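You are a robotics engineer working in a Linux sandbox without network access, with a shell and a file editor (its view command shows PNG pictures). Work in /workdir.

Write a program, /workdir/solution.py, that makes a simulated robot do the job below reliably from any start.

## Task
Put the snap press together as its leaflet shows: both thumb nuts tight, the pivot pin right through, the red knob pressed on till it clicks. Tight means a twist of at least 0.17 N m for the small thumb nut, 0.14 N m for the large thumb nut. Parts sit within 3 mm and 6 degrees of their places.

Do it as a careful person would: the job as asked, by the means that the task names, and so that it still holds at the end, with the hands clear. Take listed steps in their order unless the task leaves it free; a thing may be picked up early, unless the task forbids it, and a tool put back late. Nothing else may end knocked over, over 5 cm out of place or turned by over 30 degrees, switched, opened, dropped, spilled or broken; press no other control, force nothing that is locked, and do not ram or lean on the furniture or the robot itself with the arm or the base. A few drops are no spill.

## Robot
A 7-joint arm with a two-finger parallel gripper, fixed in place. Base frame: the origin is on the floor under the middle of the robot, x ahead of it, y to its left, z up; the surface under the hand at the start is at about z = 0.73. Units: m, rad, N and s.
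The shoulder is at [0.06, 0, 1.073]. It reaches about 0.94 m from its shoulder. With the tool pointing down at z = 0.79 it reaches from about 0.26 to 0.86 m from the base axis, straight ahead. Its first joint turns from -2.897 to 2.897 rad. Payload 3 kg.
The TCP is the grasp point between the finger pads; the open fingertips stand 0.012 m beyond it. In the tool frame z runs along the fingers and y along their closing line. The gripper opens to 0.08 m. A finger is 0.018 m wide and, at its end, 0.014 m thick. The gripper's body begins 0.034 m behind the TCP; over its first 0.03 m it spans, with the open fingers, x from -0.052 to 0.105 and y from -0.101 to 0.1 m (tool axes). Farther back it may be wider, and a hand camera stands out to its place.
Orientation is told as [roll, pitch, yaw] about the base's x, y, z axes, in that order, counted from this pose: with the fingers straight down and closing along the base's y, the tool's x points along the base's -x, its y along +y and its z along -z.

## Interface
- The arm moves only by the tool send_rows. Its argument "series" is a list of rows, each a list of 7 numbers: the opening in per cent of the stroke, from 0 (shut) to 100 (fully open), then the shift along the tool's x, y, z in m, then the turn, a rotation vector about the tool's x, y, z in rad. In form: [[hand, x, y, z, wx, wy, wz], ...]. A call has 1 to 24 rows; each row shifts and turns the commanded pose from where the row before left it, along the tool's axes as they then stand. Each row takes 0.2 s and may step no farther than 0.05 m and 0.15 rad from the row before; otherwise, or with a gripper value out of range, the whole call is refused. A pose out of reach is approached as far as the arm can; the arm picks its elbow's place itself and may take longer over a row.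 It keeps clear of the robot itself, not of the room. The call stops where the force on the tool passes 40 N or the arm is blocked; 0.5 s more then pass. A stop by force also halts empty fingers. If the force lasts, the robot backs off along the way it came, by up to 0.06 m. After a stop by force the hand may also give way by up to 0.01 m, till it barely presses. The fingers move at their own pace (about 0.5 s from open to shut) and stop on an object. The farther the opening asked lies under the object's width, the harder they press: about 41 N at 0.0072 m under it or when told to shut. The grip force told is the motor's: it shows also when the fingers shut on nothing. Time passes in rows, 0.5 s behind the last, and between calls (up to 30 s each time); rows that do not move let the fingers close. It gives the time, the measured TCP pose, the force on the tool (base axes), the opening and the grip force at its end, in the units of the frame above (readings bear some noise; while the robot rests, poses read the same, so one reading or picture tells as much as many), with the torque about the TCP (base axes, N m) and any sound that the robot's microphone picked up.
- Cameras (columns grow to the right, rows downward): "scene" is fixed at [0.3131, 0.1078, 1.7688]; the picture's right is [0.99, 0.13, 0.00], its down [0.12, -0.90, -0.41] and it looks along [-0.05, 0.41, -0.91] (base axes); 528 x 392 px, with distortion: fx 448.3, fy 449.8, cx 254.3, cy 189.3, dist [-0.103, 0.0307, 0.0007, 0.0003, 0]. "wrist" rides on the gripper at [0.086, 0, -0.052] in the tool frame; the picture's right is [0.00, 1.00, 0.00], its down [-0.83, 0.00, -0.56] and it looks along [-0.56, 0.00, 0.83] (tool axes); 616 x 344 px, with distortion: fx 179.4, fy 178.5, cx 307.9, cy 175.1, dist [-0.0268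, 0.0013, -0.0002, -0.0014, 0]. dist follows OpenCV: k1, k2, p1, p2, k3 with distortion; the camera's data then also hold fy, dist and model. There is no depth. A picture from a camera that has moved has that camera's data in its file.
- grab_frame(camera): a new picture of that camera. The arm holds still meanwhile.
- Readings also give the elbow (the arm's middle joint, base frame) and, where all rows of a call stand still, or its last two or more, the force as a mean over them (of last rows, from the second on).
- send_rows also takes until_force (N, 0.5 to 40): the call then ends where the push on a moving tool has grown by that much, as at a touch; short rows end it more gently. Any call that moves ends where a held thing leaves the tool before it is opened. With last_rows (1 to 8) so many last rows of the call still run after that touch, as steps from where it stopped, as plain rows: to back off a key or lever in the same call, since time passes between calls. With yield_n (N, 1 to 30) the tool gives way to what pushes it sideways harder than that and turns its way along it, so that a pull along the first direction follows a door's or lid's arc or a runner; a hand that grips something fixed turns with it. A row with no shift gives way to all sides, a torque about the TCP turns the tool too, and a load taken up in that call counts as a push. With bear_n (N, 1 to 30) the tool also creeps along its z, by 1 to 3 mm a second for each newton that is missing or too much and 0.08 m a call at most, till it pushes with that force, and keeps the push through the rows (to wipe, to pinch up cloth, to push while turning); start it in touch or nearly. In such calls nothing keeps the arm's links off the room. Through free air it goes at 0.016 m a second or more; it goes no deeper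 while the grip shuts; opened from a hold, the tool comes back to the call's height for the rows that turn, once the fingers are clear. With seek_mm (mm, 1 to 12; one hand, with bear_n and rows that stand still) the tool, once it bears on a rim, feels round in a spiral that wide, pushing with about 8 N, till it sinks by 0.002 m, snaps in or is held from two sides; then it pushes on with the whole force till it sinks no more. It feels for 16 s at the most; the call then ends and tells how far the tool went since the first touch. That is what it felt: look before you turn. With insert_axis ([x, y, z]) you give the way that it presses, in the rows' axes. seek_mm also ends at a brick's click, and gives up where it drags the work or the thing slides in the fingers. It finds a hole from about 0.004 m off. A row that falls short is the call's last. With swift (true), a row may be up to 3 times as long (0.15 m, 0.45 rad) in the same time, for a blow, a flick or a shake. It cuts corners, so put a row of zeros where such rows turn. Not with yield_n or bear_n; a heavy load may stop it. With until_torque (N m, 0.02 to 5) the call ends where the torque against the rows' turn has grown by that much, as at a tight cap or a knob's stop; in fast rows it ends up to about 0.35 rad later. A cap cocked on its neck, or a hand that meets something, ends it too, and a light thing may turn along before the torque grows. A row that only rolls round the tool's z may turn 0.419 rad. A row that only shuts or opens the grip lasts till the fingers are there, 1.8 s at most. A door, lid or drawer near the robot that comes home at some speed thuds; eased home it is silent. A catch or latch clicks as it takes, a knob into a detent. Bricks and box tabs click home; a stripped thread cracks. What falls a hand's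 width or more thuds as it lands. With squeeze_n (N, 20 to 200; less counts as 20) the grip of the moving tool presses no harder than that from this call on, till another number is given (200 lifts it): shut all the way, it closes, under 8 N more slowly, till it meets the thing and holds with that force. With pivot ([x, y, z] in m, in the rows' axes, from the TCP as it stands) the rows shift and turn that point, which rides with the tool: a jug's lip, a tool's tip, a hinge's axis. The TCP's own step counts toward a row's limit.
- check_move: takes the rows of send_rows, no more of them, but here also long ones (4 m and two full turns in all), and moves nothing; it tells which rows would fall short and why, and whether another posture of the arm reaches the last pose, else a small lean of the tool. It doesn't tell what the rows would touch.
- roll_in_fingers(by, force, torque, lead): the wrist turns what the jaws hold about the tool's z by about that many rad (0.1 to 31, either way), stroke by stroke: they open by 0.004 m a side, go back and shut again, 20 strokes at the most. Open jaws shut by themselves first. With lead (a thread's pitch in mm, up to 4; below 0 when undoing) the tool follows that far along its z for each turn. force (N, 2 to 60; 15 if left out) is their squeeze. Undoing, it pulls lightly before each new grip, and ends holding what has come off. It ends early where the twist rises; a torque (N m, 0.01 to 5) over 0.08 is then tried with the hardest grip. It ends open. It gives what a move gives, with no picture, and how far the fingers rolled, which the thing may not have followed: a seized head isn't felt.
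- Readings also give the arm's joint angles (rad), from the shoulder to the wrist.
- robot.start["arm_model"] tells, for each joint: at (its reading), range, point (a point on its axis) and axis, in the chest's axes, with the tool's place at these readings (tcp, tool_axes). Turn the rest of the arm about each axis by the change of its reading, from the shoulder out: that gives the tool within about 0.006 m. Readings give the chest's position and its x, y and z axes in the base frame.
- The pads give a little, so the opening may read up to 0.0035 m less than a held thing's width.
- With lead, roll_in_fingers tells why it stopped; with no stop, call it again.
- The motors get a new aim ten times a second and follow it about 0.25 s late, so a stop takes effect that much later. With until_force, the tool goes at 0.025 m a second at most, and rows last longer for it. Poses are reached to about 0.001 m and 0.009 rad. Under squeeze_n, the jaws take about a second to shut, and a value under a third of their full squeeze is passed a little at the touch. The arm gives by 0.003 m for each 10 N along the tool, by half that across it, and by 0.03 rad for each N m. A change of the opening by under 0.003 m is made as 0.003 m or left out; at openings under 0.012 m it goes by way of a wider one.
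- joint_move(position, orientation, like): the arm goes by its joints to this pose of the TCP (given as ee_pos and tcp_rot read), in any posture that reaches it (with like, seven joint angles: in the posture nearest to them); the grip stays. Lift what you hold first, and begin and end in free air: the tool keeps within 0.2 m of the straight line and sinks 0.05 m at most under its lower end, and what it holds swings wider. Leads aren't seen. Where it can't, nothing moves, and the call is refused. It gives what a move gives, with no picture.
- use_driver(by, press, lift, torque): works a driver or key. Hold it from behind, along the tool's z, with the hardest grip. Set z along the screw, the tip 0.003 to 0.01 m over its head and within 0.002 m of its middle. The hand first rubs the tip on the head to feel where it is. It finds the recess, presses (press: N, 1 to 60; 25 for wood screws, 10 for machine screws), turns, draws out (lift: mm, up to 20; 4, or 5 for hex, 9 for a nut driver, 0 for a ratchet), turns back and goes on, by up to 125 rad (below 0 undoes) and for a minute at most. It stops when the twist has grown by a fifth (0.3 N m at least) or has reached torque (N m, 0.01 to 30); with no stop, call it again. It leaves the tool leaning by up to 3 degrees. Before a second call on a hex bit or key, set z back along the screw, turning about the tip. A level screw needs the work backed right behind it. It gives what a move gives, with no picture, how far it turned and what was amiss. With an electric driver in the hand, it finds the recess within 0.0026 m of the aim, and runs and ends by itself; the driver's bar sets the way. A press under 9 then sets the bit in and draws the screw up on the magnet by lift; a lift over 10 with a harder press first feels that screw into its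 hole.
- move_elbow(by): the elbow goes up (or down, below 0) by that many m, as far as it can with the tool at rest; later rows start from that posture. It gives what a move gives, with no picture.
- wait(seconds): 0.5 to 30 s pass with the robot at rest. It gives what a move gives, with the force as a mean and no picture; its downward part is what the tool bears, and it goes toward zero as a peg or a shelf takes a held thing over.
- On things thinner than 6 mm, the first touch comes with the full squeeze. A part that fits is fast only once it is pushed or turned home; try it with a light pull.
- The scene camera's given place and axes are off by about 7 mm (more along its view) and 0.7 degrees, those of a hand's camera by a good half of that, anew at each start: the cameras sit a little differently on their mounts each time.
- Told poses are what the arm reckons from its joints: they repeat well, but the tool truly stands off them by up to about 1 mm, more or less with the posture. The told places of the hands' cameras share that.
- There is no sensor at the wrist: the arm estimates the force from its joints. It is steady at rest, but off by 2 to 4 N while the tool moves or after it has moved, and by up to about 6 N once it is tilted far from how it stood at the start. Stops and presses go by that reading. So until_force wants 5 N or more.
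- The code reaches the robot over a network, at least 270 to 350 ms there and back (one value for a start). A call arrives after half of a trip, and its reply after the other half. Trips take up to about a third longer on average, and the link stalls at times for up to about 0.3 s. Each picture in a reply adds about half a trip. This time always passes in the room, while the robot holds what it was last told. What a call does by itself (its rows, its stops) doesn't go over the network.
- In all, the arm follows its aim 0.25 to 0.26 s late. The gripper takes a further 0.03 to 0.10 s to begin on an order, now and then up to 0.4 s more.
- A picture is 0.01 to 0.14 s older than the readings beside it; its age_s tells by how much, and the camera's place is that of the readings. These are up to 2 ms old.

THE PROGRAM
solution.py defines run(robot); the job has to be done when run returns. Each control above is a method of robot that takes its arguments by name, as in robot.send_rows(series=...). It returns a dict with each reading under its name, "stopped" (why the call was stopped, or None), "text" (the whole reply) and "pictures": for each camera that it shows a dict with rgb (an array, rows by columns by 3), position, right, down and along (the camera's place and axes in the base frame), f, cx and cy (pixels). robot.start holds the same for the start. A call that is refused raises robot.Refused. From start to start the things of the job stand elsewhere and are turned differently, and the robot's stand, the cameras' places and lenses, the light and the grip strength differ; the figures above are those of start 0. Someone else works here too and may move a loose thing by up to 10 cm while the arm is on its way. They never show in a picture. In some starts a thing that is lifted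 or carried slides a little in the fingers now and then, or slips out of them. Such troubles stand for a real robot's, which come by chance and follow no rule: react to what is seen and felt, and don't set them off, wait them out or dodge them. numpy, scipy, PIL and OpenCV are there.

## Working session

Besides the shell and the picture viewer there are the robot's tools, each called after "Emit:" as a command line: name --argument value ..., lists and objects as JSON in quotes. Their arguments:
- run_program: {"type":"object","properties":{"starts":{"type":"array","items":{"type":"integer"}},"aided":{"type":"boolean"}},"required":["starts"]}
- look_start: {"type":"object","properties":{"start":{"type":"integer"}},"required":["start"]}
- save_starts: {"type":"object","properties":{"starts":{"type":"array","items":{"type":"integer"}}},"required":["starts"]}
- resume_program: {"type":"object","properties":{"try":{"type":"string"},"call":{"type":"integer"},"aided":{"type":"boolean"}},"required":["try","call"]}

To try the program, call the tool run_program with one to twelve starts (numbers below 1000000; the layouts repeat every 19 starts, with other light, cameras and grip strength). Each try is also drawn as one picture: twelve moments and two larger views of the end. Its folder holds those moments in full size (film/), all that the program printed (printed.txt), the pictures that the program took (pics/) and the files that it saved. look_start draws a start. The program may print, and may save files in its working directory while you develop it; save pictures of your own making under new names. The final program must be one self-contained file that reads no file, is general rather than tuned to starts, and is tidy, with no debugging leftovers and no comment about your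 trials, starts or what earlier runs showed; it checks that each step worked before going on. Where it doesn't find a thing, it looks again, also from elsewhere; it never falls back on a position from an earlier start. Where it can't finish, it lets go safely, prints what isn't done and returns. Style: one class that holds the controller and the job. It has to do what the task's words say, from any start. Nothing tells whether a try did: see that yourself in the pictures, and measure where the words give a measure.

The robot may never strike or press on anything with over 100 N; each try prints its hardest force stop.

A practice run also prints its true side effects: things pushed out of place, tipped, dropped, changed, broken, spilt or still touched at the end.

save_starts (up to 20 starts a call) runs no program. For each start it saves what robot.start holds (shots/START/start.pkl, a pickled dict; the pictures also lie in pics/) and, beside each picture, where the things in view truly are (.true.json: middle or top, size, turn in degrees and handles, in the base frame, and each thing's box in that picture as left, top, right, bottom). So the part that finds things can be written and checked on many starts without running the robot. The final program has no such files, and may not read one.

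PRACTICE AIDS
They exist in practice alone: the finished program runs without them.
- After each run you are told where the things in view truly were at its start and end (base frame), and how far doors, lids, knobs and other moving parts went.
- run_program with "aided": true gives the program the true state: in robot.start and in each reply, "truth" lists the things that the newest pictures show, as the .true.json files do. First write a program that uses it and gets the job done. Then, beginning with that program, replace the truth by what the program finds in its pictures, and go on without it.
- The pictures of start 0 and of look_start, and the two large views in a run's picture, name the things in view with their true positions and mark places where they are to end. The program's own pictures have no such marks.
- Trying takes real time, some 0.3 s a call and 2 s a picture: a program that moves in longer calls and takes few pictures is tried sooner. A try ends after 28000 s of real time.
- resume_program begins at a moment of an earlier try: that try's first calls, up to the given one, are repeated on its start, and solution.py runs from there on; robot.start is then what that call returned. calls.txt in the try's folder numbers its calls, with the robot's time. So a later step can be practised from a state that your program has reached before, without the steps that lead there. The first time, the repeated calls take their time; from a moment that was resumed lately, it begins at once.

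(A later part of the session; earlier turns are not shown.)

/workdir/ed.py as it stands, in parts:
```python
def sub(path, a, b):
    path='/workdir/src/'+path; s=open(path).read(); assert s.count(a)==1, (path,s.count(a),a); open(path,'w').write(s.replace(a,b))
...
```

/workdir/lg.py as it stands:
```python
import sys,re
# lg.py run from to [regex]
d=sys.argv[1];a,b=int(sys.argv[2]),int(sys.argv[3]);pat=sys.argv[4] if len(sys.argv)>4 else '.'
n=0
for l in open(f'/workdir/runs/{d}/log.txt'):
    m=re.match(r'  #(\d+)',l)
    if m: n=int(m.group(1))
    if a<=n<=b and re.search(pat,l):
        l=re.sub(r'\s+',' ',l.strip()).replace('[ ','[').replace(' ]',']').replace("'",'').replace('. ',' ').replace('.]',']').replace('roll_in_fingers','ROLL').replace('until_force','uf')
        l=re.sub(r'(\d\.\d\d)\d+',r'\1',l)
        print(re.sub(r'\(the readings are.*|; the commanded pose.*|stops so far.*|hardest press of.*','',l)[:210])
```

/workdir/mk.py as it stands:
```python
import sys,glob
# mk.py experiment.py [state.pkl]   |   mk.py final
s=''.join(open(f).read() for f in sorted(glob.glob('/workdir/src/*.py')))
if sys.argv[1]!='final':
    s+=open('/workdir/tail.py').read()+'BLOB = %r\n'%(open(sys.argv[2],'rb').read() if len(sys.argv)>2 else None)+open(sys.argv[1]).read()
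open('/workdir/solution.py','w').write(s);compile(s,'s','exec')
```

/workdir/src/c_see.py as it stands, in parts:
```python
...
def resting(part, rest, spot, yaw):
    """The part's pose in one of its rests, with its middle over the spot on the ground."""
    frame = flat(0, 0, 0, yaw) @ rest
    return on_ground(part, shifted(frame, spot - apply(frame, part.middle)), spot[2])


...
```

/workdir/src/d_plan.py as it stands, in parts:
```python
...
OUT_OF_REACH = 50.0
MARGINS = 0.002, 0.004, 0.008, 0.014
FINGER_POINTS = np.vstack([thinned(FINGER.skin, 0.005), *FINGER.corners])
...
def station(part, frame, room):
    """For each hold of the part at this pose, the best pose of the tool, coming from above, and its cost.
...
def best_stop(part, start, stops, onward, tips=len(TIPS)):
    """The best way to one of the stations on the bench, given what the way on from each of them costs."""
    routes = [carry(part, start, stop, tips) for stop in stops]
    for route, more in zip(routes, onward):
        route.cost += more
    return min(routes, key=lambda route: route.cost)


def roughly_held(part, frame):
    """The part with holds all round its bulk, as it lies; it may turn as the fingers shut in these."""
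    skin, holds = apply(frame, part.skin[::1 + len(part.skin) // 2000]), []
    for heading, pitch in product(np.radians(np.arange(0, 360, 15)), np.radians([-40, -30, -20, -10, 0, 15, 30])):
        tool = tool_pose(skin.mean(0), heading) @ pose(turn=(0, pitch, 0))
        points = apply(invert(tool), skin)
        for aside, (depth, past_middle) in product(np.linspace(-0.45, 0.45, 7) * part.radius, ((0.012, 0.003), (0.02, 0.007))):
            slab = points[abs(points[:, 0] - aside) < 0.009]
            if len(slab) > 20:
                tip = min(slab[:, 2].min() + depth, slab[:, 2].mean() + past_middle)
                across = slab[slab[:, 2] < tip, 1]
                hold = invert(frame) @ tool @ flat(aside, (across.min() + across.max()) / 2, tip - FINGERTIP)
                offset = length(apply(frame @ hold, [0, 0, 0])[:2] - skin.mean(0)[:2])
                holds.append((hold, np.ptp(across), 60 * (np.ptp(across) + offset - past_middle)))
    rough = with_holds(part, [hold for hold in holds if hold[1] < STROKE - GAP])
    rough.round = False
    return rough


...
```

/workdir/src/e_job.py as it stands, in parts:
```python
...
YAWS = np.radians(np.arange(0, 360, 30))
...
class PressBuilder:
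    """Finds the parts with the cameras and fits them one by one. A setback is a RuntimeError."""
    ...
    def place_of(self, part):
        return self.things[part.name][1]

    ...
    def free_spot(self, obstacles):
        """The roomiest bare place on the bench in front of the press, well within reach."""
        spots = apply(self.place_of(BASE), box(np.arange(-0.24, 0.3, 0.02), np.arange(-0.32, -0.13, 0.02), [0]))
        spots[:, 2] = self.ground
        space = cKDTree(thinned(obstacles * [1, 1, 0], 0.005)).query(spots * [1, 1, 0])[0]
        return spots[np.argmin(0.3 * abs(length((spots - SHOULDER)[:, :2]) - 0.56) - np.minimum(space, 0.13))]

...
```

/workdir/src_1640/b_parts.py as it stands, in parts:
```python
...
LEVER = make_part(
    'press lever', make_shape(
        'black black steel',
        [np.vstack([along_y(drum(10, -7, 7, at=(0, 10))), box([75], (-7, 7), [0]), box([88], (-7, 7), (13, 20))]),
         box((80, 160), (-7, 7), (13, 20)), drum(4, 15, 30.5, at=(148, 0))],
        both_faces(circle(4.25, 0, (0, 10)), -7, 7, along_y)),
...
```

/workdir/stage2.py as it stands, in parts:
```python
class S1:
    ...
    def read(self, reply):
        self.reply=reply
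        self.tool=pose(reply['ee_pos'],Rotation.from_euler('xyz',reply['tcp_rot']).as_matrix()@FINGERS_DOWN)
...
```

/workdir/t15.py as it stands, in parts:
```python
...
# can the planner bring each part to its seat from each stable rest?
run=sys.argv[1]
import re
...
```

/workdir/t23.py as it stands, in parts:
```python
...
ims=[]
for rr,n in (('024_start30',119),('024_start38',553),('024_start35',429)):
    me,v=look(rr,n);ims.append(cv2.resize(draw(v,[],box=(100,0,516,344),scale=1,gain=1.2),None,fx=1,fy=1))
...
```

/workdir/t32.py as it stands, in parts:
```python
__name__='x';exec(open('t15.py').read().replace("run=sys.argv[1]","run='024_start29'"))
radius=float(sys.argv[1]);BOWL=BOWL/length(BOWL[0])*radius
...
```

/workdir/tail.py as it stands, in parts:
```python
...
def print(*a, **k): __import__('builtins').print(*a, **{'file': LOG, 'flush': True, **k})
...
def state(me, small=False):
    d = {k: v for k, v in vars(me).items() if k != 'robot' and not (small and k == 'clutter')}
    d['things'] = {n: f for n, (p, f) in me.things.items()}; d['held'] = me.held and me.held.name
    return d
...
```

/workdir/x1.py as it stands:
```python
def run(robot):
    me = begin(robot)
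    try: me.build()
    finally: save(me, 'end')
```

```bash
cd /workdir && cat > p2.py <<'E'
exec(open('ed.py').read())
sub('d_plan.py','''        for aside, (depth, past_middle) in product(np.linspace(-0.45, 0.45, 7) * part.radius, ((0.012, 0.003), (0.02, 0.007))):
''','''        for aside, (depth, past_middle, shallow) in product(np.linspace(-0.45, 0.45, 7) * part.radius, ROUGH_DEPTHS):
''')
sub('d_plan.py','60 * (np.ptp(across) + offset - past_middle)))','60 * (np.ptp(across) + offset) + shallow))')
sub('d_plan.py','MARGINS = 0.002','ROUGH_DEPTHS = (0.008, 0.003, 1.2), (0.012, 0.003, -0.2), (0.02, 0.007, -0.4)\nMARGINS = 0.002')
E
python3 p2.py; cat t25.py; cat > t33.py <<'E'
__name__='x';exec(open('t15.py').read().replace("run=sys.argv[1]","run='024_start29'"))
for n in (422,442):
    me=PressBuilder.__new__(PressBuilder);vars(me).update(vars(state('024_start35',n)));me.shunned=[]
    part=LEVER
    frame, obstacles = me.place_of(part), me.obstacles(part)
    rough, room, spot = roughly_held(part, frame), me.room(obstacles), me.free_spot(obstacles)
    stops = [station(rough, resting(part, frame, spot, yaw), room) for yaw in YAWS]
    route = best_stop(rough, station(rough, frame, room), stops, np.zeros(len(stops)), 1)
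    print(route.cost,route.width,route.hold[:3,3]*1000,route.hold[:3,1],route.hold[:3,2])
E
python3 t33.py
```

```text
exec(open('t17.py').read().split("if __name__")[0]);sys.argv=['','017_start21']
exec(open('t15.py').read().split("if __name__")[0].split('\n',1)[1])
for a in ("3:cannot get","10:cannot get","4:cannot get","5:cannot get","6:ram lies","6:pin lies","8:nut lies"):
    r,k,part,F,me,l=case(a);me.shunned=[];me.strayed=set();P=me.place_of(BASE)
    if r in ('021_start3','021_start10'): me.note(LEAFLET,P@(flat(.125,.004,0,.054) if r[-1]=='3' else flat(.083,.012,0,-.01)))
    print(a,part.name,fmt(invert(P)@F),simulate(me,part),flush=True)
6.49355735948378 0.03953835977550235 [55.68 -2.03 26.72] [-0.73 -0.68 -0.  ] [-0.23  0.25 -0.94]
4.037278833487016 0.01744704290589516 [70.65  0.03 24.  ] [ 0.2  -0.98  0.  ] [-0. -0. -1.]
```

```bash
cd /workdir && sed -i 's/60 \* (np.ptp(across) + offset) + shallow/70 * np.ptp(across) + 35 * offset + shallow/' src/d_plan.py && python3 t33.py && timeout 500 python3 t25.py 2>&1 | cut -c1-260
```

```text
5.854649532689875 0.0075969303743304295 [147.33  -2.82  35.12] [-0.96  0.29 -0.  ] [ 0.1   0.33 -0.94]
4.21080123135605 0.01744704290589516 [70.65  0.03 24.  ] [ 0.2  -0.98  0.  ] [-0. -0. -1.]
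3:cannot get press head [-242.2    73.88   17.19][ -27.3   90.6 -121. ] FETCH 4.9 w34 (15,15); roll 3.9 (50,22); direct 0.2 (5,5) 14s
10:cannot get press head [-121.09   88.14   16.73][-87.7  19.2   3.8] FETCH 4.9 w35 (10,10); roll 3.2 (35,37); direct 0.1 (5,5) 17s
4:cannot get lower die [ -1.09 116.61   3.99][-54.9  82.1 -94.7] FETCH 5.6 w23 (15,15); park lower die 14.6 (6,5) tip0 z0.0; park lower die 9.0 (25,55) tip10 z1.0; direct 0.7 (0,0) 18s
5:cannot get hem guide [ 38.37 145.75  19.29][ 59.7  83.1 -81.3] FETCH 0.8 w11 (0,0); park hem guide 20.3 (33,65) tip10 z0.0; park hem guide 7.3 (35,50) tip5 z1.0; direct 1.0 (5,5) 20s
6:ram lies press ram [11.52 29.44 49.82][-67.9 107.   49.4] FETCH 3.0 w22 (10,10); direct 6.8 (36,50) 15s
6:pin lies pivot pin [218.31 -33.75   9.78][-116.4   20.6  116.3] FETCH 1.8 w20 (0,0); direct 2.1 (5,5) 4s
8:nut lies small thumb nut [-47.41  33.87   9.24][ 1.  -0.8  4.8] FETCH 5.4 w25 (20,20); direct 0.7 (5,5) 5s
```

```bash
cd /workdir && python3 mk.py x1.py && python3 -c "
import importlib.util,os
os.chdir('/tmp');s=importlib.util.spec_from_file_location('s','/workdir/solution.py');m=importlib.util.module_from_spec(s);s.loader.exec_module(m);print('ok')"
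```

```text
ok
```

Emit:
run_program --starts '[52,54,56,57,41,42,55,47,40,46]'

```text
start 52: the program ran to its end; ended at 1089 s after 539 calls; force stops 0; side effects: none; picture: runs/025_start52/film.png
truly, at the start (base frame, m): die holder middle [0.292, 0.754, 0.74], turned -48.0 degrees; lower die middle [0.456, 0.575, 0.741], turned 30.0 degrees; hem guide middle [0.339, 0.538, 0.743], turned -135.0 degrees; press head middle [0.432, 0.679, 0.774], turned -159.0 degrees; return spring middle [0.596, 0.654, 0.743], turned -152.0 degrees; press ram middle [0.76, 0.258, 0.772], turned 9.0 degrees; press lever middle [0.593, 0.313, 0.745], turned 92.0 degrees; pivot pin middle [0.733, 0.35, 0.76], turned -40.0 degrees; small thumb nut middle [0.501, 0.38, 0.739], turned -57.0 degrees; large thumb nut middle [0.448, 0.496, 0.739], turned 45.0 degrees; palm knob middle [0.672, 0.243, 0.743], turned -35.0 degrees
truly, at the end (base frame, m): die holder middle [0.63, 0.467, 0.754], turned -19.0 degrees; hem guide middle [0.665, 0.503, 0.757], turned -45.0 degrees; press head middle [0.586, 0.51, 0.854], turned -45.0 degrees; return spring middle [0.628, 0.468, 0.851], turned -148.0 degrees; press ram middle [0.76, 0.258, 0.772], turned 9.0 degrees; press lever middle [0.593, 0.313, 0.745], turned 92.0 degrees; pivot pin middle [0.733, 0.35, 0.76], turned -40.0 degrees; small thumb nut middle [0.669, 0.506, 0.765], turned 127.0 degrees; large thumb nut middle [0.548, 0.548, 0.847], turned 31.0 degrees; palm knob middle [0.672, 0.243, 0.743], turned -35.0 degrees; snap press leaflet middle [0.787, 0.645, 0.863], turned -46.0 degrees; tool stand middle [0.713, 0.367, 0.753], turned -40.0 degrees

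start 54: the program ran to its end; ended at 1017 s after 449 calls; force stops 0; side effects: none; picture: runs/025_start54/film.png
truly, at the start (base frame, m): die holder middle [0.248, 0.508, 0.74], turned 13.0 degrees; lower die middle [0.514, 0.412, 0.741], turned 48.0 degrees; hem guide middle [0.294, 0.616, 0.743], turned 162.0 degrees; press head middle [0.158, 0.609, 0.774], turned -37.0 degrees; return spring middle [0.644, 0.475, 0.743], turned 32.0 degrees; press ram middle [0.53, 0.632, 0.772], turned 139.0 degrees; press lever middle [0.748, 0.453, 0.745], turned -43.0 degrees; pivot pin middle [0.711, 0.396, 0.76], turned -41.0 degrees; small thumb nut middle [0.405, 0.441, 0.739], turned 87.0 degrees; large thumb nut middle [0.372, 0.383, 0.739], turned -6.0 degrees; palm knob middle [0.55, 0.316, 0.743], turned -168.0 degrees
truly, at the end (base frame, m): die holder middle [0.523, 0.503, 0.754], turned -46.0 degrees; hem guide middle [0.56, 0.538, 0.757], turned -45.0 degrees; press head middle [0.481, 0.545, 0.855], turned -45.0 degrees; press ram middle [0.524, 0.502, 0.833], turned -169.0 degrees; press lever middle [0.537, 0.491, 0.889], turned -44.0 degrees; pivot pin middle [0.479, 0.539, 0.887], turned -44.0 degrees; small thumb nut middle [0.563, 0.542, 0.765], turned -84.0 degrees; large thumb nut middle [0.442, 0.583, 0.847], turned 40.0 degrees; palm knob middle [0.59, 0.44, 0.904], turned -108.0 degrees; tool stand middle [0.691, 0.413, 0.753], turned -41.0 degrees; snap press leaflet middle [0.696, 0.679, 0.863], turned -45.0 degrees; cone seat middle [0.808, 0.225, 0.735], turned -45.0 degrees; cone seat middle [0.871, 0.288, 0.735], turned -45.0 degrees

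start 56: the program ran to its end; ended at 882 s after 410 calls; force stops 0; side effects: none; picture: runs/025_start56/film.png
truly, at the start (base frame, m): die holder middle [0.352, 0.738, 0.74], turned 44.0 degrees; lower die middle [0.62, 0.484, 0.741], turned -22.0 degrees; hem guide middle [0.214, 0.46, 0.743], turned 46.0 degrees; press head middle [0.123, 0.66, 0.774], turned -78.0 degrees; return spring middle [0.698, 0.263, 0.743], turned -157.0 degrees; press ram middle [0.623, 0.274, 0.772], turned -80.0 degrees; press lever middle [0.366, 0.531, 0.746], turned 6.0 degrees; pivot pin middle [0.741, 0.342, 0.76], turned -47.0 degrees; small thumb nut middle [0.335, 0.391, 0.739], turned -1.0 degrees; large thumb nut middle [0.411, 0.405, 0.739], turned -93.0 degrees; palm knob middle [0.383, 0.251, 0.743], turned -143.0 degrees
truly, at the end (base frame, m): die holder middle [0.524, 0.502, 0.754], turned 88.0 degrees; hem guide middle [0.56, 0.539, 0.757], turned -45.0 degrees; press head middle [0.481, 0.545, 0.855], turned -45.0 degrees; return spring middle [0.524, 0.502, 0.85], turned -170.0 degrees; press ram middle [0.524, 0.502, 0.833], turned -58.0 degrees; press lever middle [0.537, 0.491, 0.889], turned -44.0 degrees; pivot pin middle [0.479, 0.539, 0.887], turned -44.0 degrees; small thumb nut middle [0.563, 0.542, 0.765], turned -35.0 degrees; large thumb nut middle [0.442, 0.583, 0.847], turned 14.0 degrees; palm knob middle [0.59, 0.441, 0.904], turned -38.0 degrees; snap press leaflet middle [0.707, 0.635, 0.863], turned -53.0 degrees; tool stand middle [0.723, 0.361, 0.753], turned -47.0 degrees; cone seat middle [0.808, 0.225, 0.735], turned -45.0 degrees; cone seat middle [0.871, 0.288, 0.735], turned -45.0 degrees

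start 57: the program ran to its end; ended at 1120 s after 514 calls; force stops 0; side effects: none; picture: runs/025_start57/film.png
truly, at the start (base frame, m): die holder middle [0.079, 0.58, 0.74], turned 83.0 degrees; lower die middle [0.151, 0.618, 0.741], turned 105.0 degrees; hem guide middle [0.327, 0.443, 0.743], turned -38.0 degrees; press head middle [0.266, 0.725, 0.774], turned 175.0 degrees; return spring middle [0.664, 0.498, 0.743], turned 62.0 degrees; press ram middle [0.481, 0.715, 0.748], turned 109.0 degrees; press lever middle [0.478, 0.345, 0.745], turned 97.0 degrees; pivot pin middle [0.665, 0.365, 0.76], turned -56.0 degrees; small thumb nut middle [0.309, 0.596, 0.739], turned -137.0 degrees; large thumb nut middle [0.367, 0.519, 0.739], turned -19.0 degrees; palm knob middle [0.577, 0.486, 0.743], turned -60.0 degrees
truly, at the end (base frame, m): die holder middle [0.488, 0.538, 0.754], turned 83.0 degrees; lower die middle [0.488, 0.538, 0.764], turned 91.0 degrees; hem guide middle [0.525, 0.574, 0.757], turned -45.0 degrees; press head middle [0.446, 0.58, 0.855], turned -45.0 degrees; return spring middle [0.49, 0.537, 0.85], turned 138.0 degrees; press ram middle [0.489, 0.537, 0.833], turned 140.0 degrees; press lever middle [0.501, 0.526, 0.889], turned -44.0 degrees; pivot pin middle [0.443, 0.574, 0.886], turned -44.0 degrees; small thumb nut middle [0.528, 0.577, 0.765], turned -104.0 degrees; large thumb nut middle [0.407, 0.619, 0.847], turned -77.0 degrees; palm knob middle [0.554, 0.475, 0.904], turned -15.0 degrees; tool stand middle [0.65, 0.387, 0.753], turned -56.0 degrees; snap press leaflet middle [0.627, 0.752, 0.863], turned -47.0 degrees; cone seat middle [0.772, 0.26, 0.735], turned -45.0 degrees;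 cone seat middle [0.836, 0.324, 0.735], turned -45.0 degrees

start 41: the program ran to its end; ended at 982 s after 383 calls; force stops 0; side effects: none; picture: runs/025_start41/film.png
truly, at the start (base frame, m): die holder middle [0.349, 0.675, 0.74], turned 163.0 degrees; lower die middle [0.646, 0.496, 0.741], turned -35.0 degrees; hem guide middle [0.256, 0.648, 0.743], turned -79.0 degrees; press head middle [0.371, 0.811, 0.774], turned 119.0 degrees; return spring middle [0.46, 0.714, 0.743], turned 149.0 degrees; press ram middle [0.399, 0.502, 0.772], turned -33.0 degrees; press lever middle [0.467, 0.322, 0.745], turned -168.0 degrees; pivot pin middle [0.725, 0.363, 0.76], turned -10.0 degrees; small thumb nut middle [0.353, 0.416, 0.739], turned -83.0 degrees; large thumb nut middle [0.442, 0.457, 0.739], turned 149.0 degrees; palm knob middle [0.618, 0.31, 0.743], turned 45.0 degrees
truly, at the end (base frame, m): die holder middle [0.559, 0.538, 0.754], turned -167.0 degrees; hem guide middle [0.595, 0.573, 0.757], turned -45.0 degrees; press head middle [0.515, 0.581, 0.854], turned -45.0 degrees; return spring middle [0.493, 0.787, 0.743], turned 142.0 degrees; press ram middle [0.399, 0.502, 0.772], turned -33.0 degrees; press lever middle [0.467, 0.322, 0.745], turned -168.0 degrees; pivot pin middle [0.725, 0.363, 0.76], turned -10.0 degrees; small thumb nut middle [0.598, 0.577, 0.765], turned 91.0 degrees; large thumb nut middle [0.477, 0.619, 0.847], turned 1.0 degrees; palm knob middle [0.618, 0.31, 0.743], turned 45.0 degrees; snap press leaflet middle [0.76, 0.677, 0.863], turned -42.0 degrees

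start 42: the program ran to its end; ended at 1272 s after 572 calls; force stops 0; side effects: none; picture: runs/025_start42/film.png
truly, at the start (base frame, m): die holder middle [0.351, 0.406, 0.74], turned -109.0 degrees; lower die middle [0.751, 0.522, 0.741], turned -121.0 degrees; hem guide middle [0.246, 0.571, 0.743], turned 23.0 degrees; press head middle [0.424, 0.647, 0.774], turned -153.0 degrees; return spring middle [0.732, 0.441, 0.743], turned 143.0 degrees; press ram middle [0.59, 0.479, 0.786], turned -175.0 degrees; press lever middle [0.683, 0.334, 0.745], turned -131.0 degrees; pivot pin middle [0.786, 0.262, 0.76], turned -28.0 degrees; small thumb nut middle [0.359, 0.525, 0.739], turned 50.0 degrees; large thumb nut middle [0.526, 0.415, 0.739], turned 100.0 degrees; palm knob middle [0.646, 0.37, 0.743], turned 81.0 degrees
truly, at the end (base frame, m): die holder middle [0.629, 0.467, 0.754], turned -169.0 degrees; hem guide middle [0.665, 0.503, 0.757], turned -45.0 degrees; press head middle [0.587, 0.509, 0.855], turned -45.0 degrees; return spring middle [0.63, 0.467, 0.85], turned -66.0 degrees; press ram middle [0.63, 0.467, 0.833], turned -174.0 degrees; press lever middle [0.642, 0.455, 0.889], turned -44.0 degrees; small thumb nut middle [0.669, 0.506, 0.765], turned -112.0 degrees; palm knob middle [0.695, 0.404, 0.905], turned -9.0 degrees; tool stand middle [0.763, 0.274, 0.753], turned -28.0 degrees; snap press leaflet middle [0.763, 0.684, 0.863], turned -45.0 degrees; cone seat middle [0.914, 0.19, 0.735], turned -45.0 degrees; cone seat middle [0.977, 0.253, 0.735], turned -45.0 degrees

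start 55: the program ran to its end; ended at 1140 s after 511 calls; force stops 0; side effects: none; picture: runs/025_start55/film.png
truly, at the start (base frame, m): die holder middle [0.34, 0.791, 0.74], turned 27.0 degrees; lower die middle [0.439, 0.667, 0.741], turned -171.0 degrees; hem guide middle [0.315, 0.671, 0.743], turned -35.0 degrees; press head middle [0.315, 0.49, 0.774], turned 151.0 degrees; return spring middle [0.707, 0.337, 0.743], turned -49.0 degrees; press ram middle [0.621, 0.428, 0.772], turned -104.0 degrees; press lever middle [0.695, 0.493, 0.745], turned 86.0 degrees; pivot pin middle [0.846, 0.37, 0.76], turned -22.0 degrees; small thumb nut middle [0.487, 0.464, 0.739], turned 146.0 degrees; large thumb nut middle [0.469, 0.321, 0.739], turned 40.0 degrees; palm knob middle [0.458, 0.398, 0.743], turned -178.0 degrees
truly, at the end (base frame, m): die holder middle [0.594, 0.502, 0.754], turned 53.0 degrees; lower die middle [0.595, 0.503, 0.764], turned -111.0 degrees; hem guide middle [0.63, 0.538, 0.757], turned -45.0 degrees; press head middle [0.552, 0.545, 0.855], turned -45.0 degrees; return spring middle [0.594, 0.502, 0.85], turned 11.0 degrees; press ram middle [0.595, 0.502, 0.833], turned -92.0 degrees; press lever middle [0.607, 0.491, 0.889], turned -44.0 degrees; pivot pin middle [0.549, 0.539, 0.887], turned -44.0 degrees; small thumb nut middle [0.634, 0.542, 0.765], turned -39.0 degrees; large thumb nut middle [0.513, 0.583, 0.847], turned 176.0 degrees; palm knob middle [0.659, 0.439, 0.904], turned -36.0 degrees; tool stand middle [0.822, 0.38, 0.753], turned -22.0 degrees; snap press leaflet middle [0.742, 0.699, 0.863], turned -45.0 degrees; cone seat middle [0.878, 0.225, 0.735], turned -45.0 degrees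; cone seat middle [0.942, 0.288, 0.735], turned -45.0 degrees

start 47: the program ran to its end; ended at 984 s after 466 calls; force stops 0; side effects: none; picture: runs/025_start47/film.png
truly, at the start (base frame, m): die holder middle [0.584, 0.124, 0.74], turned -28.0 degrees; lower die middle [0.447, -0.081, 0.741], turned -179.0 degrees; hem guide middle [0.704, 0.213, 0.743], turned 6.0 degrees; press head middle [0.75, 0.322, 0.774], turned -8.0 degrees; return spring middle [0.546, 0.029, 0.743], turned -118.0 degrees; press ram middle [0.558, -0.031, 0.772], turned -149.0 degrees; press lever middle [0.661, -0.116, 0.745], turned 2.0 degrees; pivot pin middle [0.603, -0.284, 0.76], turned -129.0 degrees; small thumb nut middle [0.502, 0.053, 0.739], turned -176.0 degrees; large thumb nut middle [0.51, -0.104, 0.739], turned 160.0 degrees; palm knob middle [0.378, -0.101, 0.743], turned -39.0 degrees; tool stand middle [0.62, -0.264, 0.753], turned -129.0 degrees; cone holder middle [0.535, -0.46, 0.75], turned -90.0 degrees; cone holder middle [0.535, -0.528, 0.75], turned -90.0 degrees
truly, at the end (base frame, m): hem guide middle [0.726, -0.015, 0.757], turned -89.0 degrees; press head middle [0.675, 0.045, 0.855], turned -90.0 degrees; press ram middle [0.676, -0.015, 0.833], turned -73.0 degrees; press lever middle [0.676, -0.032, 0.889], turned -89.0 degrees; pivot pin middle [0.67, 0.043, 0.886], turned -89.0 degrees; small thumb nut middle [0.731, -0.015, 0.765], turned 178.0 degrees; large thumb nut middle [0.675, 0.1, 0.847], turned -51.0 degrees; palm knob middle [0.677, -0.105, 0.905], turned 65.0 degrees; tool stand middle [0.62, -0.264, 0.753], turned -130.0 degrees; snap press leaflet middle [0.915, 0.058, 0.863], turned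 -88.0 degrees; cone seat middle [0.68, -0.412, 0.735], turned -90.0 degrees; cone seat middle [0.77, -0.412, 0.735], turned -90.0 degrees

start 40: the program ran to its end; ended at 1019 s after 472 calls; force stops 0; side effects: none; picture: runs/025_start40/film.png
truly, at the start (base frame, m): die holder middle [0.568, -0.047, 0.74], turned 59.0 degrees; lower die middle [0.369, -0.13, 0.741], turned 48.0 degrees; hem guide middle [0.569, 0.317, 0.743], turned 129.0 degrees; press head middle [0.638, 0.186, 0.774], turned -107.0 degrees; return spring middle [0.484, 0.009, 0.743], turned -43.0 degrees; press ram middle [0.573, -0.186, 0.772], turned -105.0 degrees; press lever middle [0.552, -0.384, 0.745], turned -33.0 degrees; pivot pin middle [0.702, -0.265, 0.76], turned -87.0 degrees; small thumb nut middle [0.503, 0.076, 0.739], turned 50.0 degrees; large thumb nut middle [0.516, -0.179, 0.739], turned -72.0 degrees; palm knob middle [0.597, -0.112, 0.743], turned 42.0 degrees
truly, at the end (base frame, m): die holder middle [0.675, -0.065, 0.754], turned -17.0 degrees; hem guide middle [0.727, -0.065, 0.757], turned -91.0 degrees; press head middle [0.675, -0.005, 0.855], turned -90.0 degrees; return spring middle [0.675, -0.065, 0.85], turned -112.0 degrees; press ram middle [0.676, -0.065, 0.833], turned -74.0 degrees; press lever middle [0.678, -0.082, 0.889], turned -88.0 degrees; pivot pin middle [0.67, -0.007, 0.887], turned -89.0 degrees; small thumb nut middle [0.731, -0.065, 0.765], turned 29.0 degrees; large thumb nut middle [0.675, 0.05, 0.847], turned 139.0 degrees; palm knob middle [0.68, -0.155, 0.904], turned 102.0 degrees; tool stand middle [0.701, -0.239, 0.753], turned -87.0 degrees; snap press leaflet middle [0.924, 0.033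, 0.863], turned -92.0 degrees; cone seat middle [0.68, -0.462, 0.735], turned -90.0 degrees; cone seat middle [0.77, -0.462, 0.735], turned -90.0 degrees

start 46: the program ran to its end; ended at 914 s after 424 calls; force stops 0; side effects: none; picture: runs/025_start46/film.png
truly, at the start (base frame, m): die holder middle [0.457, 0.063, 0.74], turned -58.0 degrees; lower die middle [0.716, 0.297, 0.741], turned 74.0 degrees; hem guide middle [0.775, 0.134, 0.743], turned 115.0 degrees; press head middle [0.548, 0.255, 0.774], turned -19.0 degrees; return spring middle [0.68, -0.245, 0.743], turned -118.0 degrees; press ram middle [0.619, -0.013, 0.772], turned 80.0 degrees; press lever middle [0.549, -0.225, 0.745], turned 175.0 degrees; pivot pin middle [0.774, -0.231, 0.76], turned -70.0 degrees; small thumb nut middle [0.667, 0.152, 0.739], turned -108.0 degrees; large thumb nut middle [0.544, -0.107, 0.739], turned 6.0 degrees; palm knob middle [0.612, -0.082, 0.743], turned 14.0 degrees; tool stand middle [0.765, -0.207, 0.753], turned -70.0 degrees
truly, at the end (base frame, m): die holder middle [0.725, -0.065, 0.754], turned -147.0 degrees; hem guide middle [0.776, -0.065, 0.757], turned -90.0 degrees; press head middle [0.725, -0.005, 0.855], turned -90.0 degrees; return spring middle [0.726, -0.066, 0.85], turned -56.0 degrees; press ram middle [0.726, -0.066, 0.833], turned 141.0 degrees; press lever middle [0.726, -0.082, 0.889], turned -89.0 degrees; pivot pin middle [0.719, -0.007, 0.887], turned -89.0 degrees; small thumb nut middle [0.781, -0.065, 0.765], turned 157.0 degrees; large thumb nut middle [0.725, 0.05, 0.847], turned 66.0 degrees; palm knob middle [0.727, -0.156, 0.904], turned 88.0 degrees; tool stand middle [0.765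, -0.207, 0.753], turned -70.0 degrees; snap press leaflet middle [0.969, -0.054, 0.863], turned -88.0 degrees; cone seat middle [0.73, -0.462, 0.735], turned -90.0 degrees
```

```bash
cd /workdir; for d in runs/025_*; do echo "-- $d"; grep -E '^Setback|^Not done|^The press' $d/log.txt | cut -c1-150 | uniq -c; done
```

```text
-- runs/025_start40
      1 Setback: the palm knob is not on its seat
      1 The press is put together.
-- runs/025_start41
      1 Setback: the return spring is not where it was
      6 Setback: the return spring lies where the hand cannot get at it
      1 Not done: fit the return spring, fit the press ram, fit the press lever, fit the pivot pin, push through the pivot pin, fit the palm knob.
-- runs/025_start42
      1 Setback: the press head slipped out of the fingers
      1 The press is put together.
-- runs/025_start46
      1 The press is put together.
-- runs/025_start47
      1 The press is put together.
-- runs/025_start52
      6 Setback: the return spring does not go home
      1 Not done: fit the return spring, fit the press ram, fit the press lever, fit the pivot pin, push through the pivot pin, fit the palm knob.
-- runs/025_start54
      1 Setback: the press ram slipped out of the fingers
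      1 The press is put together.
-- runs/025_start55
      1 Setback: the way is blocked: out of reach
      1 Setback: the small thumb nut slipped out of the fingers
      1 Setback: the press ram slipped out of the fingers
      1 The press is put together.
-- runs/025_start56
      1 The press is put together.
-- runs/025_start57
      1 The press is put together.
```

```bash
cd /workdir && grep -n '^== ' runs/025_start52/log.txt | head -24 | cut -c1-70; n=$(grep -m1 '^== fit return spring' runs/025_start52/log.txt | awk '{print $NF}'); python3 lg.py 025_start52 $n $((n+48)) | cut -c1-170 | head -70
```

```text
41:== park return spring  state 32
63:== fit die holder state 49
97:== fit lower die state 73
130:== fit hem guide state 95
160:== fit small thumb nut state 116
190:== tighten small thumb nut state 137
256:== fit press head state 186
287:== fit large thumb nut state 208
319:== tighten large thumb nut state 229
399:== fit return spring state 288
453:== recover  state 324
462:== fit return spring state 331
514:== recover  state 366
523:== fit return spring state 373
577:== recover  state 409
586:== fit return spring state 416
637:== recover  state 450
646:== fit return spring state 457
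698:== recover  state 492
707:== fit return spring state 499
767:== end state 539
#289 t669 24 p=[190.84 -226.04 80.42] F=[-0.4 1 -0.5] Tz=0.08 w=28.9/0
#290 t671 7 p=[260.8 -278.27 61.26] F=[-0.2 0.2 0.3] Tz=0.07 w=28.9/0
fit return spring s=0.63 d(tool)=[-0.33 -0.83 -0.01] r=[0 -0 -0] -> [259.31 -279.34 -0.85][0.1 0.1 -90.3]
colour 0.97
track return spring
#293 t674 1 p=[260.18 -278.44 46.26] F=[0.1 -0.8 0.6] Tz=0.07 w=28.9/0
#294 t676 7 {uf: 7} p=[260.2 -278.53 21.06] F=[-0.4 0.2 -0.4] Tz=0.23 w=28.9/0
advance -> -0.8
fit return spring s=0.55 d(tool)=[-0.6 0.11 -0.16] r=[-0 -0 0] -> [258.97 -279.83 -0.65][0.1 0.1 -90.3]
colour 0.96
track return spring
#297 t679 1 {uf: 7} p=[258.99 -278.6 22.36] F=[-0.3 0.1 -0.6] Tz=0.17 w=28.9/0
advance -> 0.2
#298 t681 3 p=[259.14 -278.89 22.26] F=[-0.4 0.2 -0.7] Tz=0.15 w=18.1/44
#299 t682 3 p=[259.47 -278.88 51.96] F=[-0.3 0 -0.4] Tz=0.03 w=18.1/44
#300 t688 24 p=[0.2 -0.35 160.15] F=[0.2 0.1 0.8] Tz=0.23 w=18.1/44
refit return spring s=0.47 d=[-0.02 0.33 -0.17] r=[-0 -0 0] -> [-0.72 -0.4 137.31][0.2 0 -149.7] 0.2s
register 0.83 [-0.4 0.4 -0.2]
fit press head s=0.57 d(tool)=[0.22 -0.13 -0.08] r=[0 -0 0.1] -> [0.38 0.13 79.93][0 0 -0.1]
#303 t691 2 p=[0.64 0.68 140.45] F=[-0.8 0.8 1.2] Tz=0.10 w=18.1/44
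refit return spring s=0.54 MOVED from 0.41 d=[0.68 0.23 7.2] r=[-0 0.6 -0] -> [-0.08 0.34 110.39][0.7 -0.4 -150.3] 0.1s
register 0.81 [-0.6 0.3 -0.1]
fit press head s=0.70 d(tool)=[0.36 -0.05 0.05] r=[-0 -0 -0.2] -> [0.48 0.34 79.77][-0 0 0.2]
#306 t694 1 p=[1.27 0.32 145.35] F=[0.2 0.4 0.6] Tz=0.11 w=18.1/44
#307 t697 7 {uf: 8} p=[0.93 0.42 132.05] F=[-0.4 0.5 0.1] Tz=0.13 w=18.1/44
advance -> -5.7
#308 t699 6 p=[1.26 0.57 161.65] F=[0.1 -0.4 -0.2] Tz=0.08 w=18.1/44
refit return spring s=0.47 d=[0 0.13 -0.03] r=[-0 0 0] -> [-0.19 0.13 131.94][-0.6 -0.1 -149.6] 0.3s
register 0.79 [-0.5 0.4 -0]
fit press head s=0.60 d(tool)=[0.17 -0.25 -0.07] r=[0 -0 0.1] -> [0.36 0.19 79.92][0 0 -0.1]
#311 t702 1 p=[0.71 1.16 148.15] F=[0.2 -0.4 0.3] Tz=0.08 w=18.1/44
refit return spring s=0.48 d=[-0 -0.06 -0.03] r=[-0 0 0] -> [-0.51 0.78 117.96][-0 0.3 -150.1] 0.1s
register 0.82 [-0.7 0.2 -0.2]
fit press head s=0.57 d(tool)=[0.28 -0.07 -0.03] r=[-0 -0 -0.1] -> [0.41 0.25 79.86][0 0 0.1]
#314 t705 1 p=[0.71 0.04 144.95] F=[-1.1 -0.4 0.1] Tz=0.02 w=18.1/44
#315 t707 7 {uf: 8} p=[1.85 0.21 131.85] F=[-1.5 0.2 0.3] Tz=0.06 w=18.1/43
advance -> -5.8
#316 t709 6 p=[1.54 -0.14 161.25] F=[-0.4 -0.5 -1] Tz=0.08 w=18.1/44
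refit return spring s=0.48 d=[0.01 0.06 -0.01] r=[-0 0 0] -> [0.25 -0.37 131.16][-0 0.3 -150.1] 0.2s
register 0.84 [-0.6 0.2 -0]
fit press head s=0.53 d(tool)=[0.22 -0.21 -0.06] r=[0 -0 0.2] -> [0.4 0.12 79.91][0 0 -0.2]
#319 t712 1 p=[0.56 1.16 148.15] F=[-0.2 -0.6 0.6] Tz=0.12 w=18.1/44
refit return spring s=0.53 d=[-0 -0.02 -0.03] r=[-0 0 0] -> [-0.58 0.67 118.39][-0 0.2 -150.1] 0.1s
register 0.82 [-0.6 0.2 -0.1]
fit press head s=0.56 d(tool)=[0.33 -0.14 -0.02] r=[-0 -0 -0.1] -> [0.48 0.27 79.85][0 0 0.1]
#322 t715 1 p=[0.78 1.1 144.35] F=[-0.9 -0.5 0.5] Tz=0.07 w=18.1/44
#323 t718 7 {uf: 8} p=[1.14 0.91 131.95] F=[-0.8 -0.8 -0.4] Tz=0.16 w=18.1/44
advance -> -5.8
#324 t720 6 p=[1.05 0.92 161.65] F=[-1.3 -0.4 -0.6] Tz=0.11 w=18.1/44
!! fit return spring the return spring does not go home
!! work the return spring does not go home
Setback: the return spring does not go home
== recover state 324
#325 t725 24 p=[260.03 -277.77 60.36] F=[-0 -1.4 0.5] Tz=0.03 w=18.1/44
refit return spring s=0.52 d=[0.01 -0.39 0.22] r=[0 0 -0] -> [259.61 -279.13 30.09][-0 -0.4 -90.3] 0.2s
#328 t730 7 {uf: 7} p=[259.97 -278.78 35.56] F=[-0.3 -0.3 0.2] Tz=0.13 w=18.1/44
advance -> 0.0
#329 t733 12 {uf: 6} p=[260.12 -278.75 23.86] F=[-0 -0.8 0.2] Tz=0.28 w=18.1/44
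advance -> -5.7
#330 t734 3 p=[260.12 -278.75 23.96] F=[0.1 -0.8 0.3] Tz=0.27 w=28.1/0
#331 t736 3 p=[259.96 -278.68 58.36] F=[0.9 -0.1 -0.2] Tz=0.12 w=28.1/0
== fit return spring state 331
plan return spring: cost 0.17 w19 hold [-0.74 0.43 25.72] goal [0.13 0.14 107.87][-0 0 -120] lean 5 heading -60 (0.1s)
#332 t743 24 p=[260.31 -278.19 59.66] F=[-0.6 -0.6 -0.2] Tz=0.10 w=28.1/0
#333 t744 1 p=[260.24 -278.26 59.66] F=[-0.6 -0.5 -0.2] Tz=0.09 w=28.1/0
fit return spring s=0.64 d(tool)=[0.28 0.02 0.05] r=[-0 -0 -0] -> [259.53 -279.87 -6.34][0.3 -0.1 -90.4]
colour 0.76
track return spring
#336 t747 2 p=[259.61 -278.72 43.96] F=[-0.1 -0.4 0.4] Tz=0.10 w=28.1/0
```

```bash
cd /workdir && n=$(grep -m1 '^== fit return spring' runs/025_start41/log.txt | awk '{print $NF}'); python3 lg.py 025_start41 $((n-3)) $((n+24)) | cut -c1-170 | head -44; grep -m2 'search return spring' runs/025_start41/log.txt; cat runs/025_start41/printed.txt | tail -5 | cut -c1-300
```

```text
#305 t726 1 p=[-114.49 -0.04 129.4] F=[0.9 -1.3 1] Tz=-0.10 w=38.6/0
#306 t728 3 p=[-114.36 -0.6 163.7] F=[0.4 1.5 -3] Tz=0.11 w=38.6/0
register 0.88 [0.3 -0.2 -0]
refit large thumb nut s=0.83 d=[-0.16 -0.12 0.64] r=[0 -0 -0] -> [-115.55 -0.1 108.68][-0 0 -104.7] 0.3s
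colour 0.98
seat large thumb nut
inspect -> 0.6
== fit return spring state 308
plan return spring: cost 2.09 w19 hold [-0.59 -1.02 22.55] goal [-0.47 0.28 107.99][0 0 90.3] lean 10 heading 60 (0.3s)
#309 t735 18 p=[-194.24 54.2 62.47] F=[2 0.6 -1.5] Tz=0.21 w=28.9/0
fit return spring s=0.22 d(tool)=[0.96 -1.34 -0.16] r=[-0 -0 0] -> [-193.09 54.76 -0.54][-0 -0 45.1]
colour -0.96
!! track return spring the return spring is not where it was
!! fit return spring the return spring is not where it was
!! work the return spring is not where it was
Setback: the return spring is not where it was
== recover state 311
#312 t738 3 p=[-194.17 53.85 61.97] F=[2.3 0.9 -1.4] Tz=0.22 w=38.6/0
#313 t740 4 p=[-194.4 53.93 112.07] F=[1.8 -0.4 -1.5] Tz=0.03 w=38.6/0
== find return spring state 313
#314 t744 14 p=[-167.11 -39.51 139.88] F=[1.5 0.4 -1.3] Tz=0.09 w=80.0/0
#317 t750 19 p=[-167.4 -39.65 158.68] F=[1.4 0.9 -0.7] Tz=0.06 w=80.0/0
#320 t757 19 p=[-166.76 -38.87 158.78] F=[0.6 -0.4 0.1] Tz=0.12 w=80.0/0
search return spring 2.27 [-223.29 130.34 -0.59][-0 -0 45.1] 0.6s
rummage return spring 2.22 [-223.45 130.33 25.14][-65.4 166.8 0.2] 6.2s
== fit return spring state 322
plan return spring: cost 50.01 w19 hold [0 -0 22.8] goal [-0.47 0.28 107.99][-0 0 -179.7] lean 0 heading 90 (0.1s)
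parking return spring: cost 50.13 w19 hold [0.6 0 22.74] goal [-240 -240 -0.56][-0 -0 135.1] lean 5 heading -315 (0.3s)
parking return spring: cost 50.13 w19 hold [0.6 0 22.74] goal [-240 -240 -0.56][-0 -0 135.1] lean 5 heading -315 (0.3s)
== fetch return spring state 322
!! fetch return spring the return spring lies where the hand cannot get at it
!! fit return spring the return spring lies where the hand cannot get at it
!! work the return spring lies where the hand cannot get at it
Setback: the return spring lies where the hand cannot get at it
== recover state 322
#323 t773 3 p=[-166.76 -38.87 158.88] F=[0.6 -0.4 0.3] Tz=0.12 w=80.0/0
#324 t775 4 p=[-166.92 -39.43 208.68] F=[1.4 0.9 0.9] Tz=0.25 w=80.0/0
== find return spring state 324
#325 t781 24 p=[-171.85 -40.57 158.88] F=[0.2 -0.9 1.8] Tz=0.02 w=80.0/0
#326 t783 9 p=[-173.61 -40.93 139.68] F=[-0.1 0.1 0.3] Tz=0.15 w=80.0/0
#329 t790 19 p=[-173.05 -41.5 158.48] F=[1.8 0.4 -0.5] Tz=0.11 w=80.0/0
#332 t796 19 p=[-173.05 -41.64 158.78] F=[1.1 -0.9 -0.6] Tz=0.11 w=80.0/0
search return spring 2.35 [-223.19 130.77 -0.61][-0 -0 45.1] 1.5s
rummage return spring 2.19 [-223.45 130.85 -1.02][-1.2 1.3 42] 6.1s
    search return spring 2.25 [-194.63   55.35   -0.53][-0.  -0.  45.1] 0.4s
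    search return spring 2.27 [-223.29  130.34   -0.59][-0.  -0.  45.1] 0.6s
```

View /workdir/runs/025_start41/film.png

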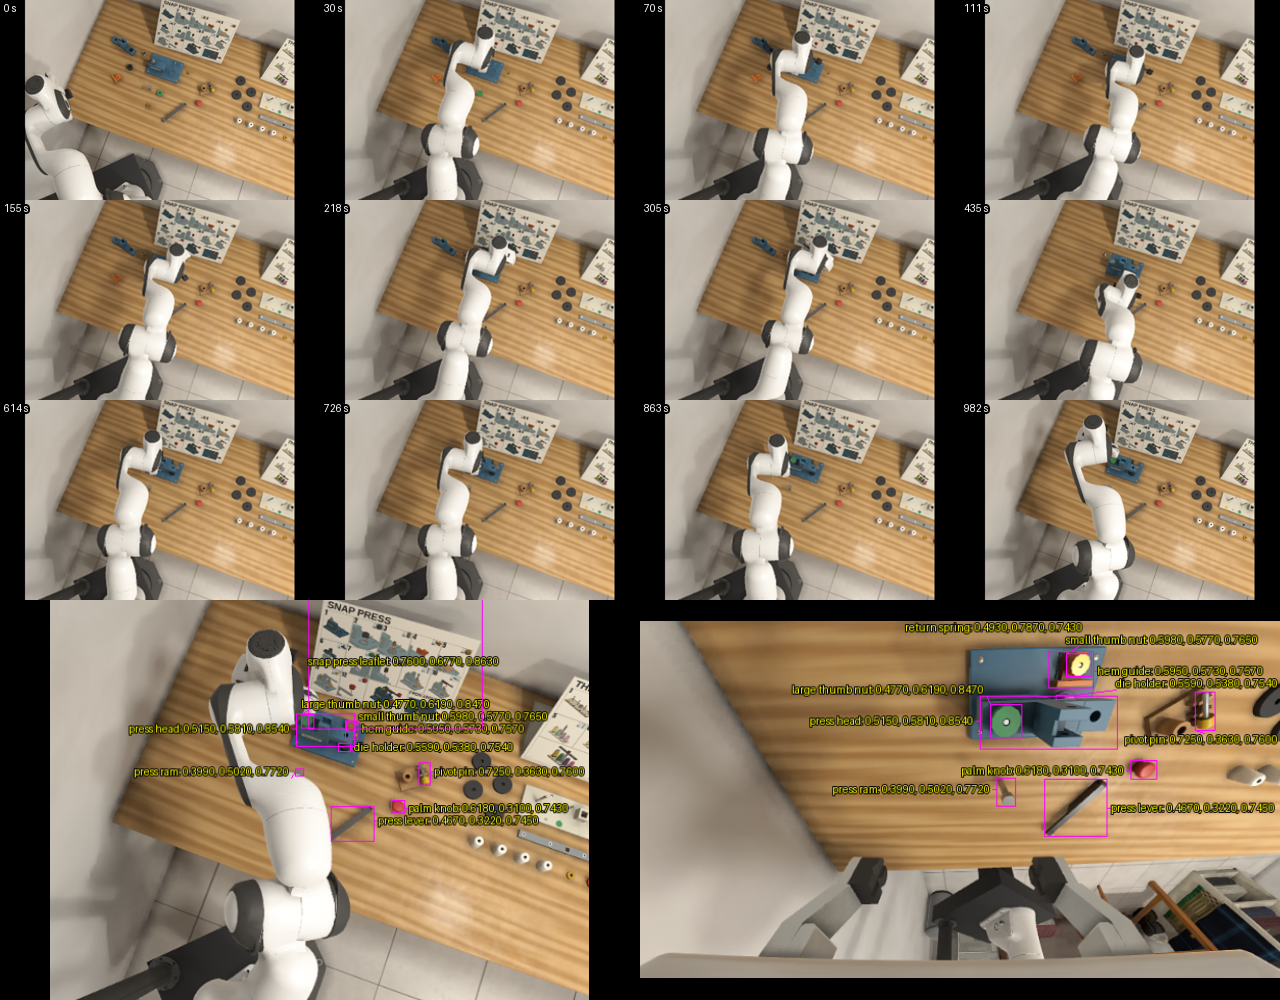

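```bash
cd /workdir && n=$(grep -m1 '^== fit palm knob' runs/025_start40/log.txt | awk '{print $NF}'); python3 lg.py 025_start40 $((n+14)) $((n+60)) 'knob|colour|heard|advance|==' | cut -c1-150 | head -30; echo; grep -n -B6 -m1 '!!.*out of reach' runs/025_start55/log.txt | cut -c1-220
```

```text
refit palm knob s=0.92 d=[0.03 -0.01 0.01] r=[-0 0.1 -0] -> [88.75 2.92 178.43][3.3 1 151.1] 0.2s
advance -> -0.4
== press_on state 449
#455 t980 3 p=[90.78 4.36 180.27] F=[1.8 2.1 19] Tz=0.13 w=31.8/31 heard: snap
refit palm knob s=0.38 MOVED from 0.27 d=[0.04 0.03 8.86] r=[0 -0 0] -> [89.43 1.01 171.65][2.5 0.6 150.6] 0.3s
colour 0.39
!! inspect palm knob the palm knob is not on its seat
!! fit palm knob the palm knob is not on its seat
!! work the palm knob is not on its seat
Setback: the palm knob is not on its seat
== recover state 460
== find palm knob state 462
search palm knob 0.36 [-53.44 129.13 25.33][-126.9 127.1 0.3] 0.5s
rummage palm knob 2.17 [89.88 4.87 161.42][-0.4 3.1 0.1] 4.0s
== fit palm knob state 471
== end state 472

179-  #126 t254 1  p=[-0.12 57.23 62.46] F=[ 0.6 -1.1 -0.3] Tz=-0.07 w=29.4/22  
180-  #127 t258 19 {'until_force': 8} p=[-0.49 57.59 38.36] F=[ 1.3  6.7 -2. ] Tz=-0.14 w=29.4/22 stopped in row 16: TOUCH 
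181-    advance -> 6.4
182-    refit hem guide s=0.72 d=[ 0.09  0.02 -0.11] r=[-0.  -0.1 -0. ] -> [-0.64 55.67 20.43][ 0.6  0.1 -0.1] 0.2s
183-    register 0.77 [-0.7 -0.  -0.1]
184-  #130 t262 7 {'until_force': 10} p=[-0.36 57.45 32.16] F=[1.3 8.1 2.2] Tz=-0.09 w=29.4/22  out of reach, approached as far as the arm can: row 6 (row 6: the arm is stretched; short by 0.003 m and 0.0 rad)
185: !! advance     the way is blocked: out of reach
```

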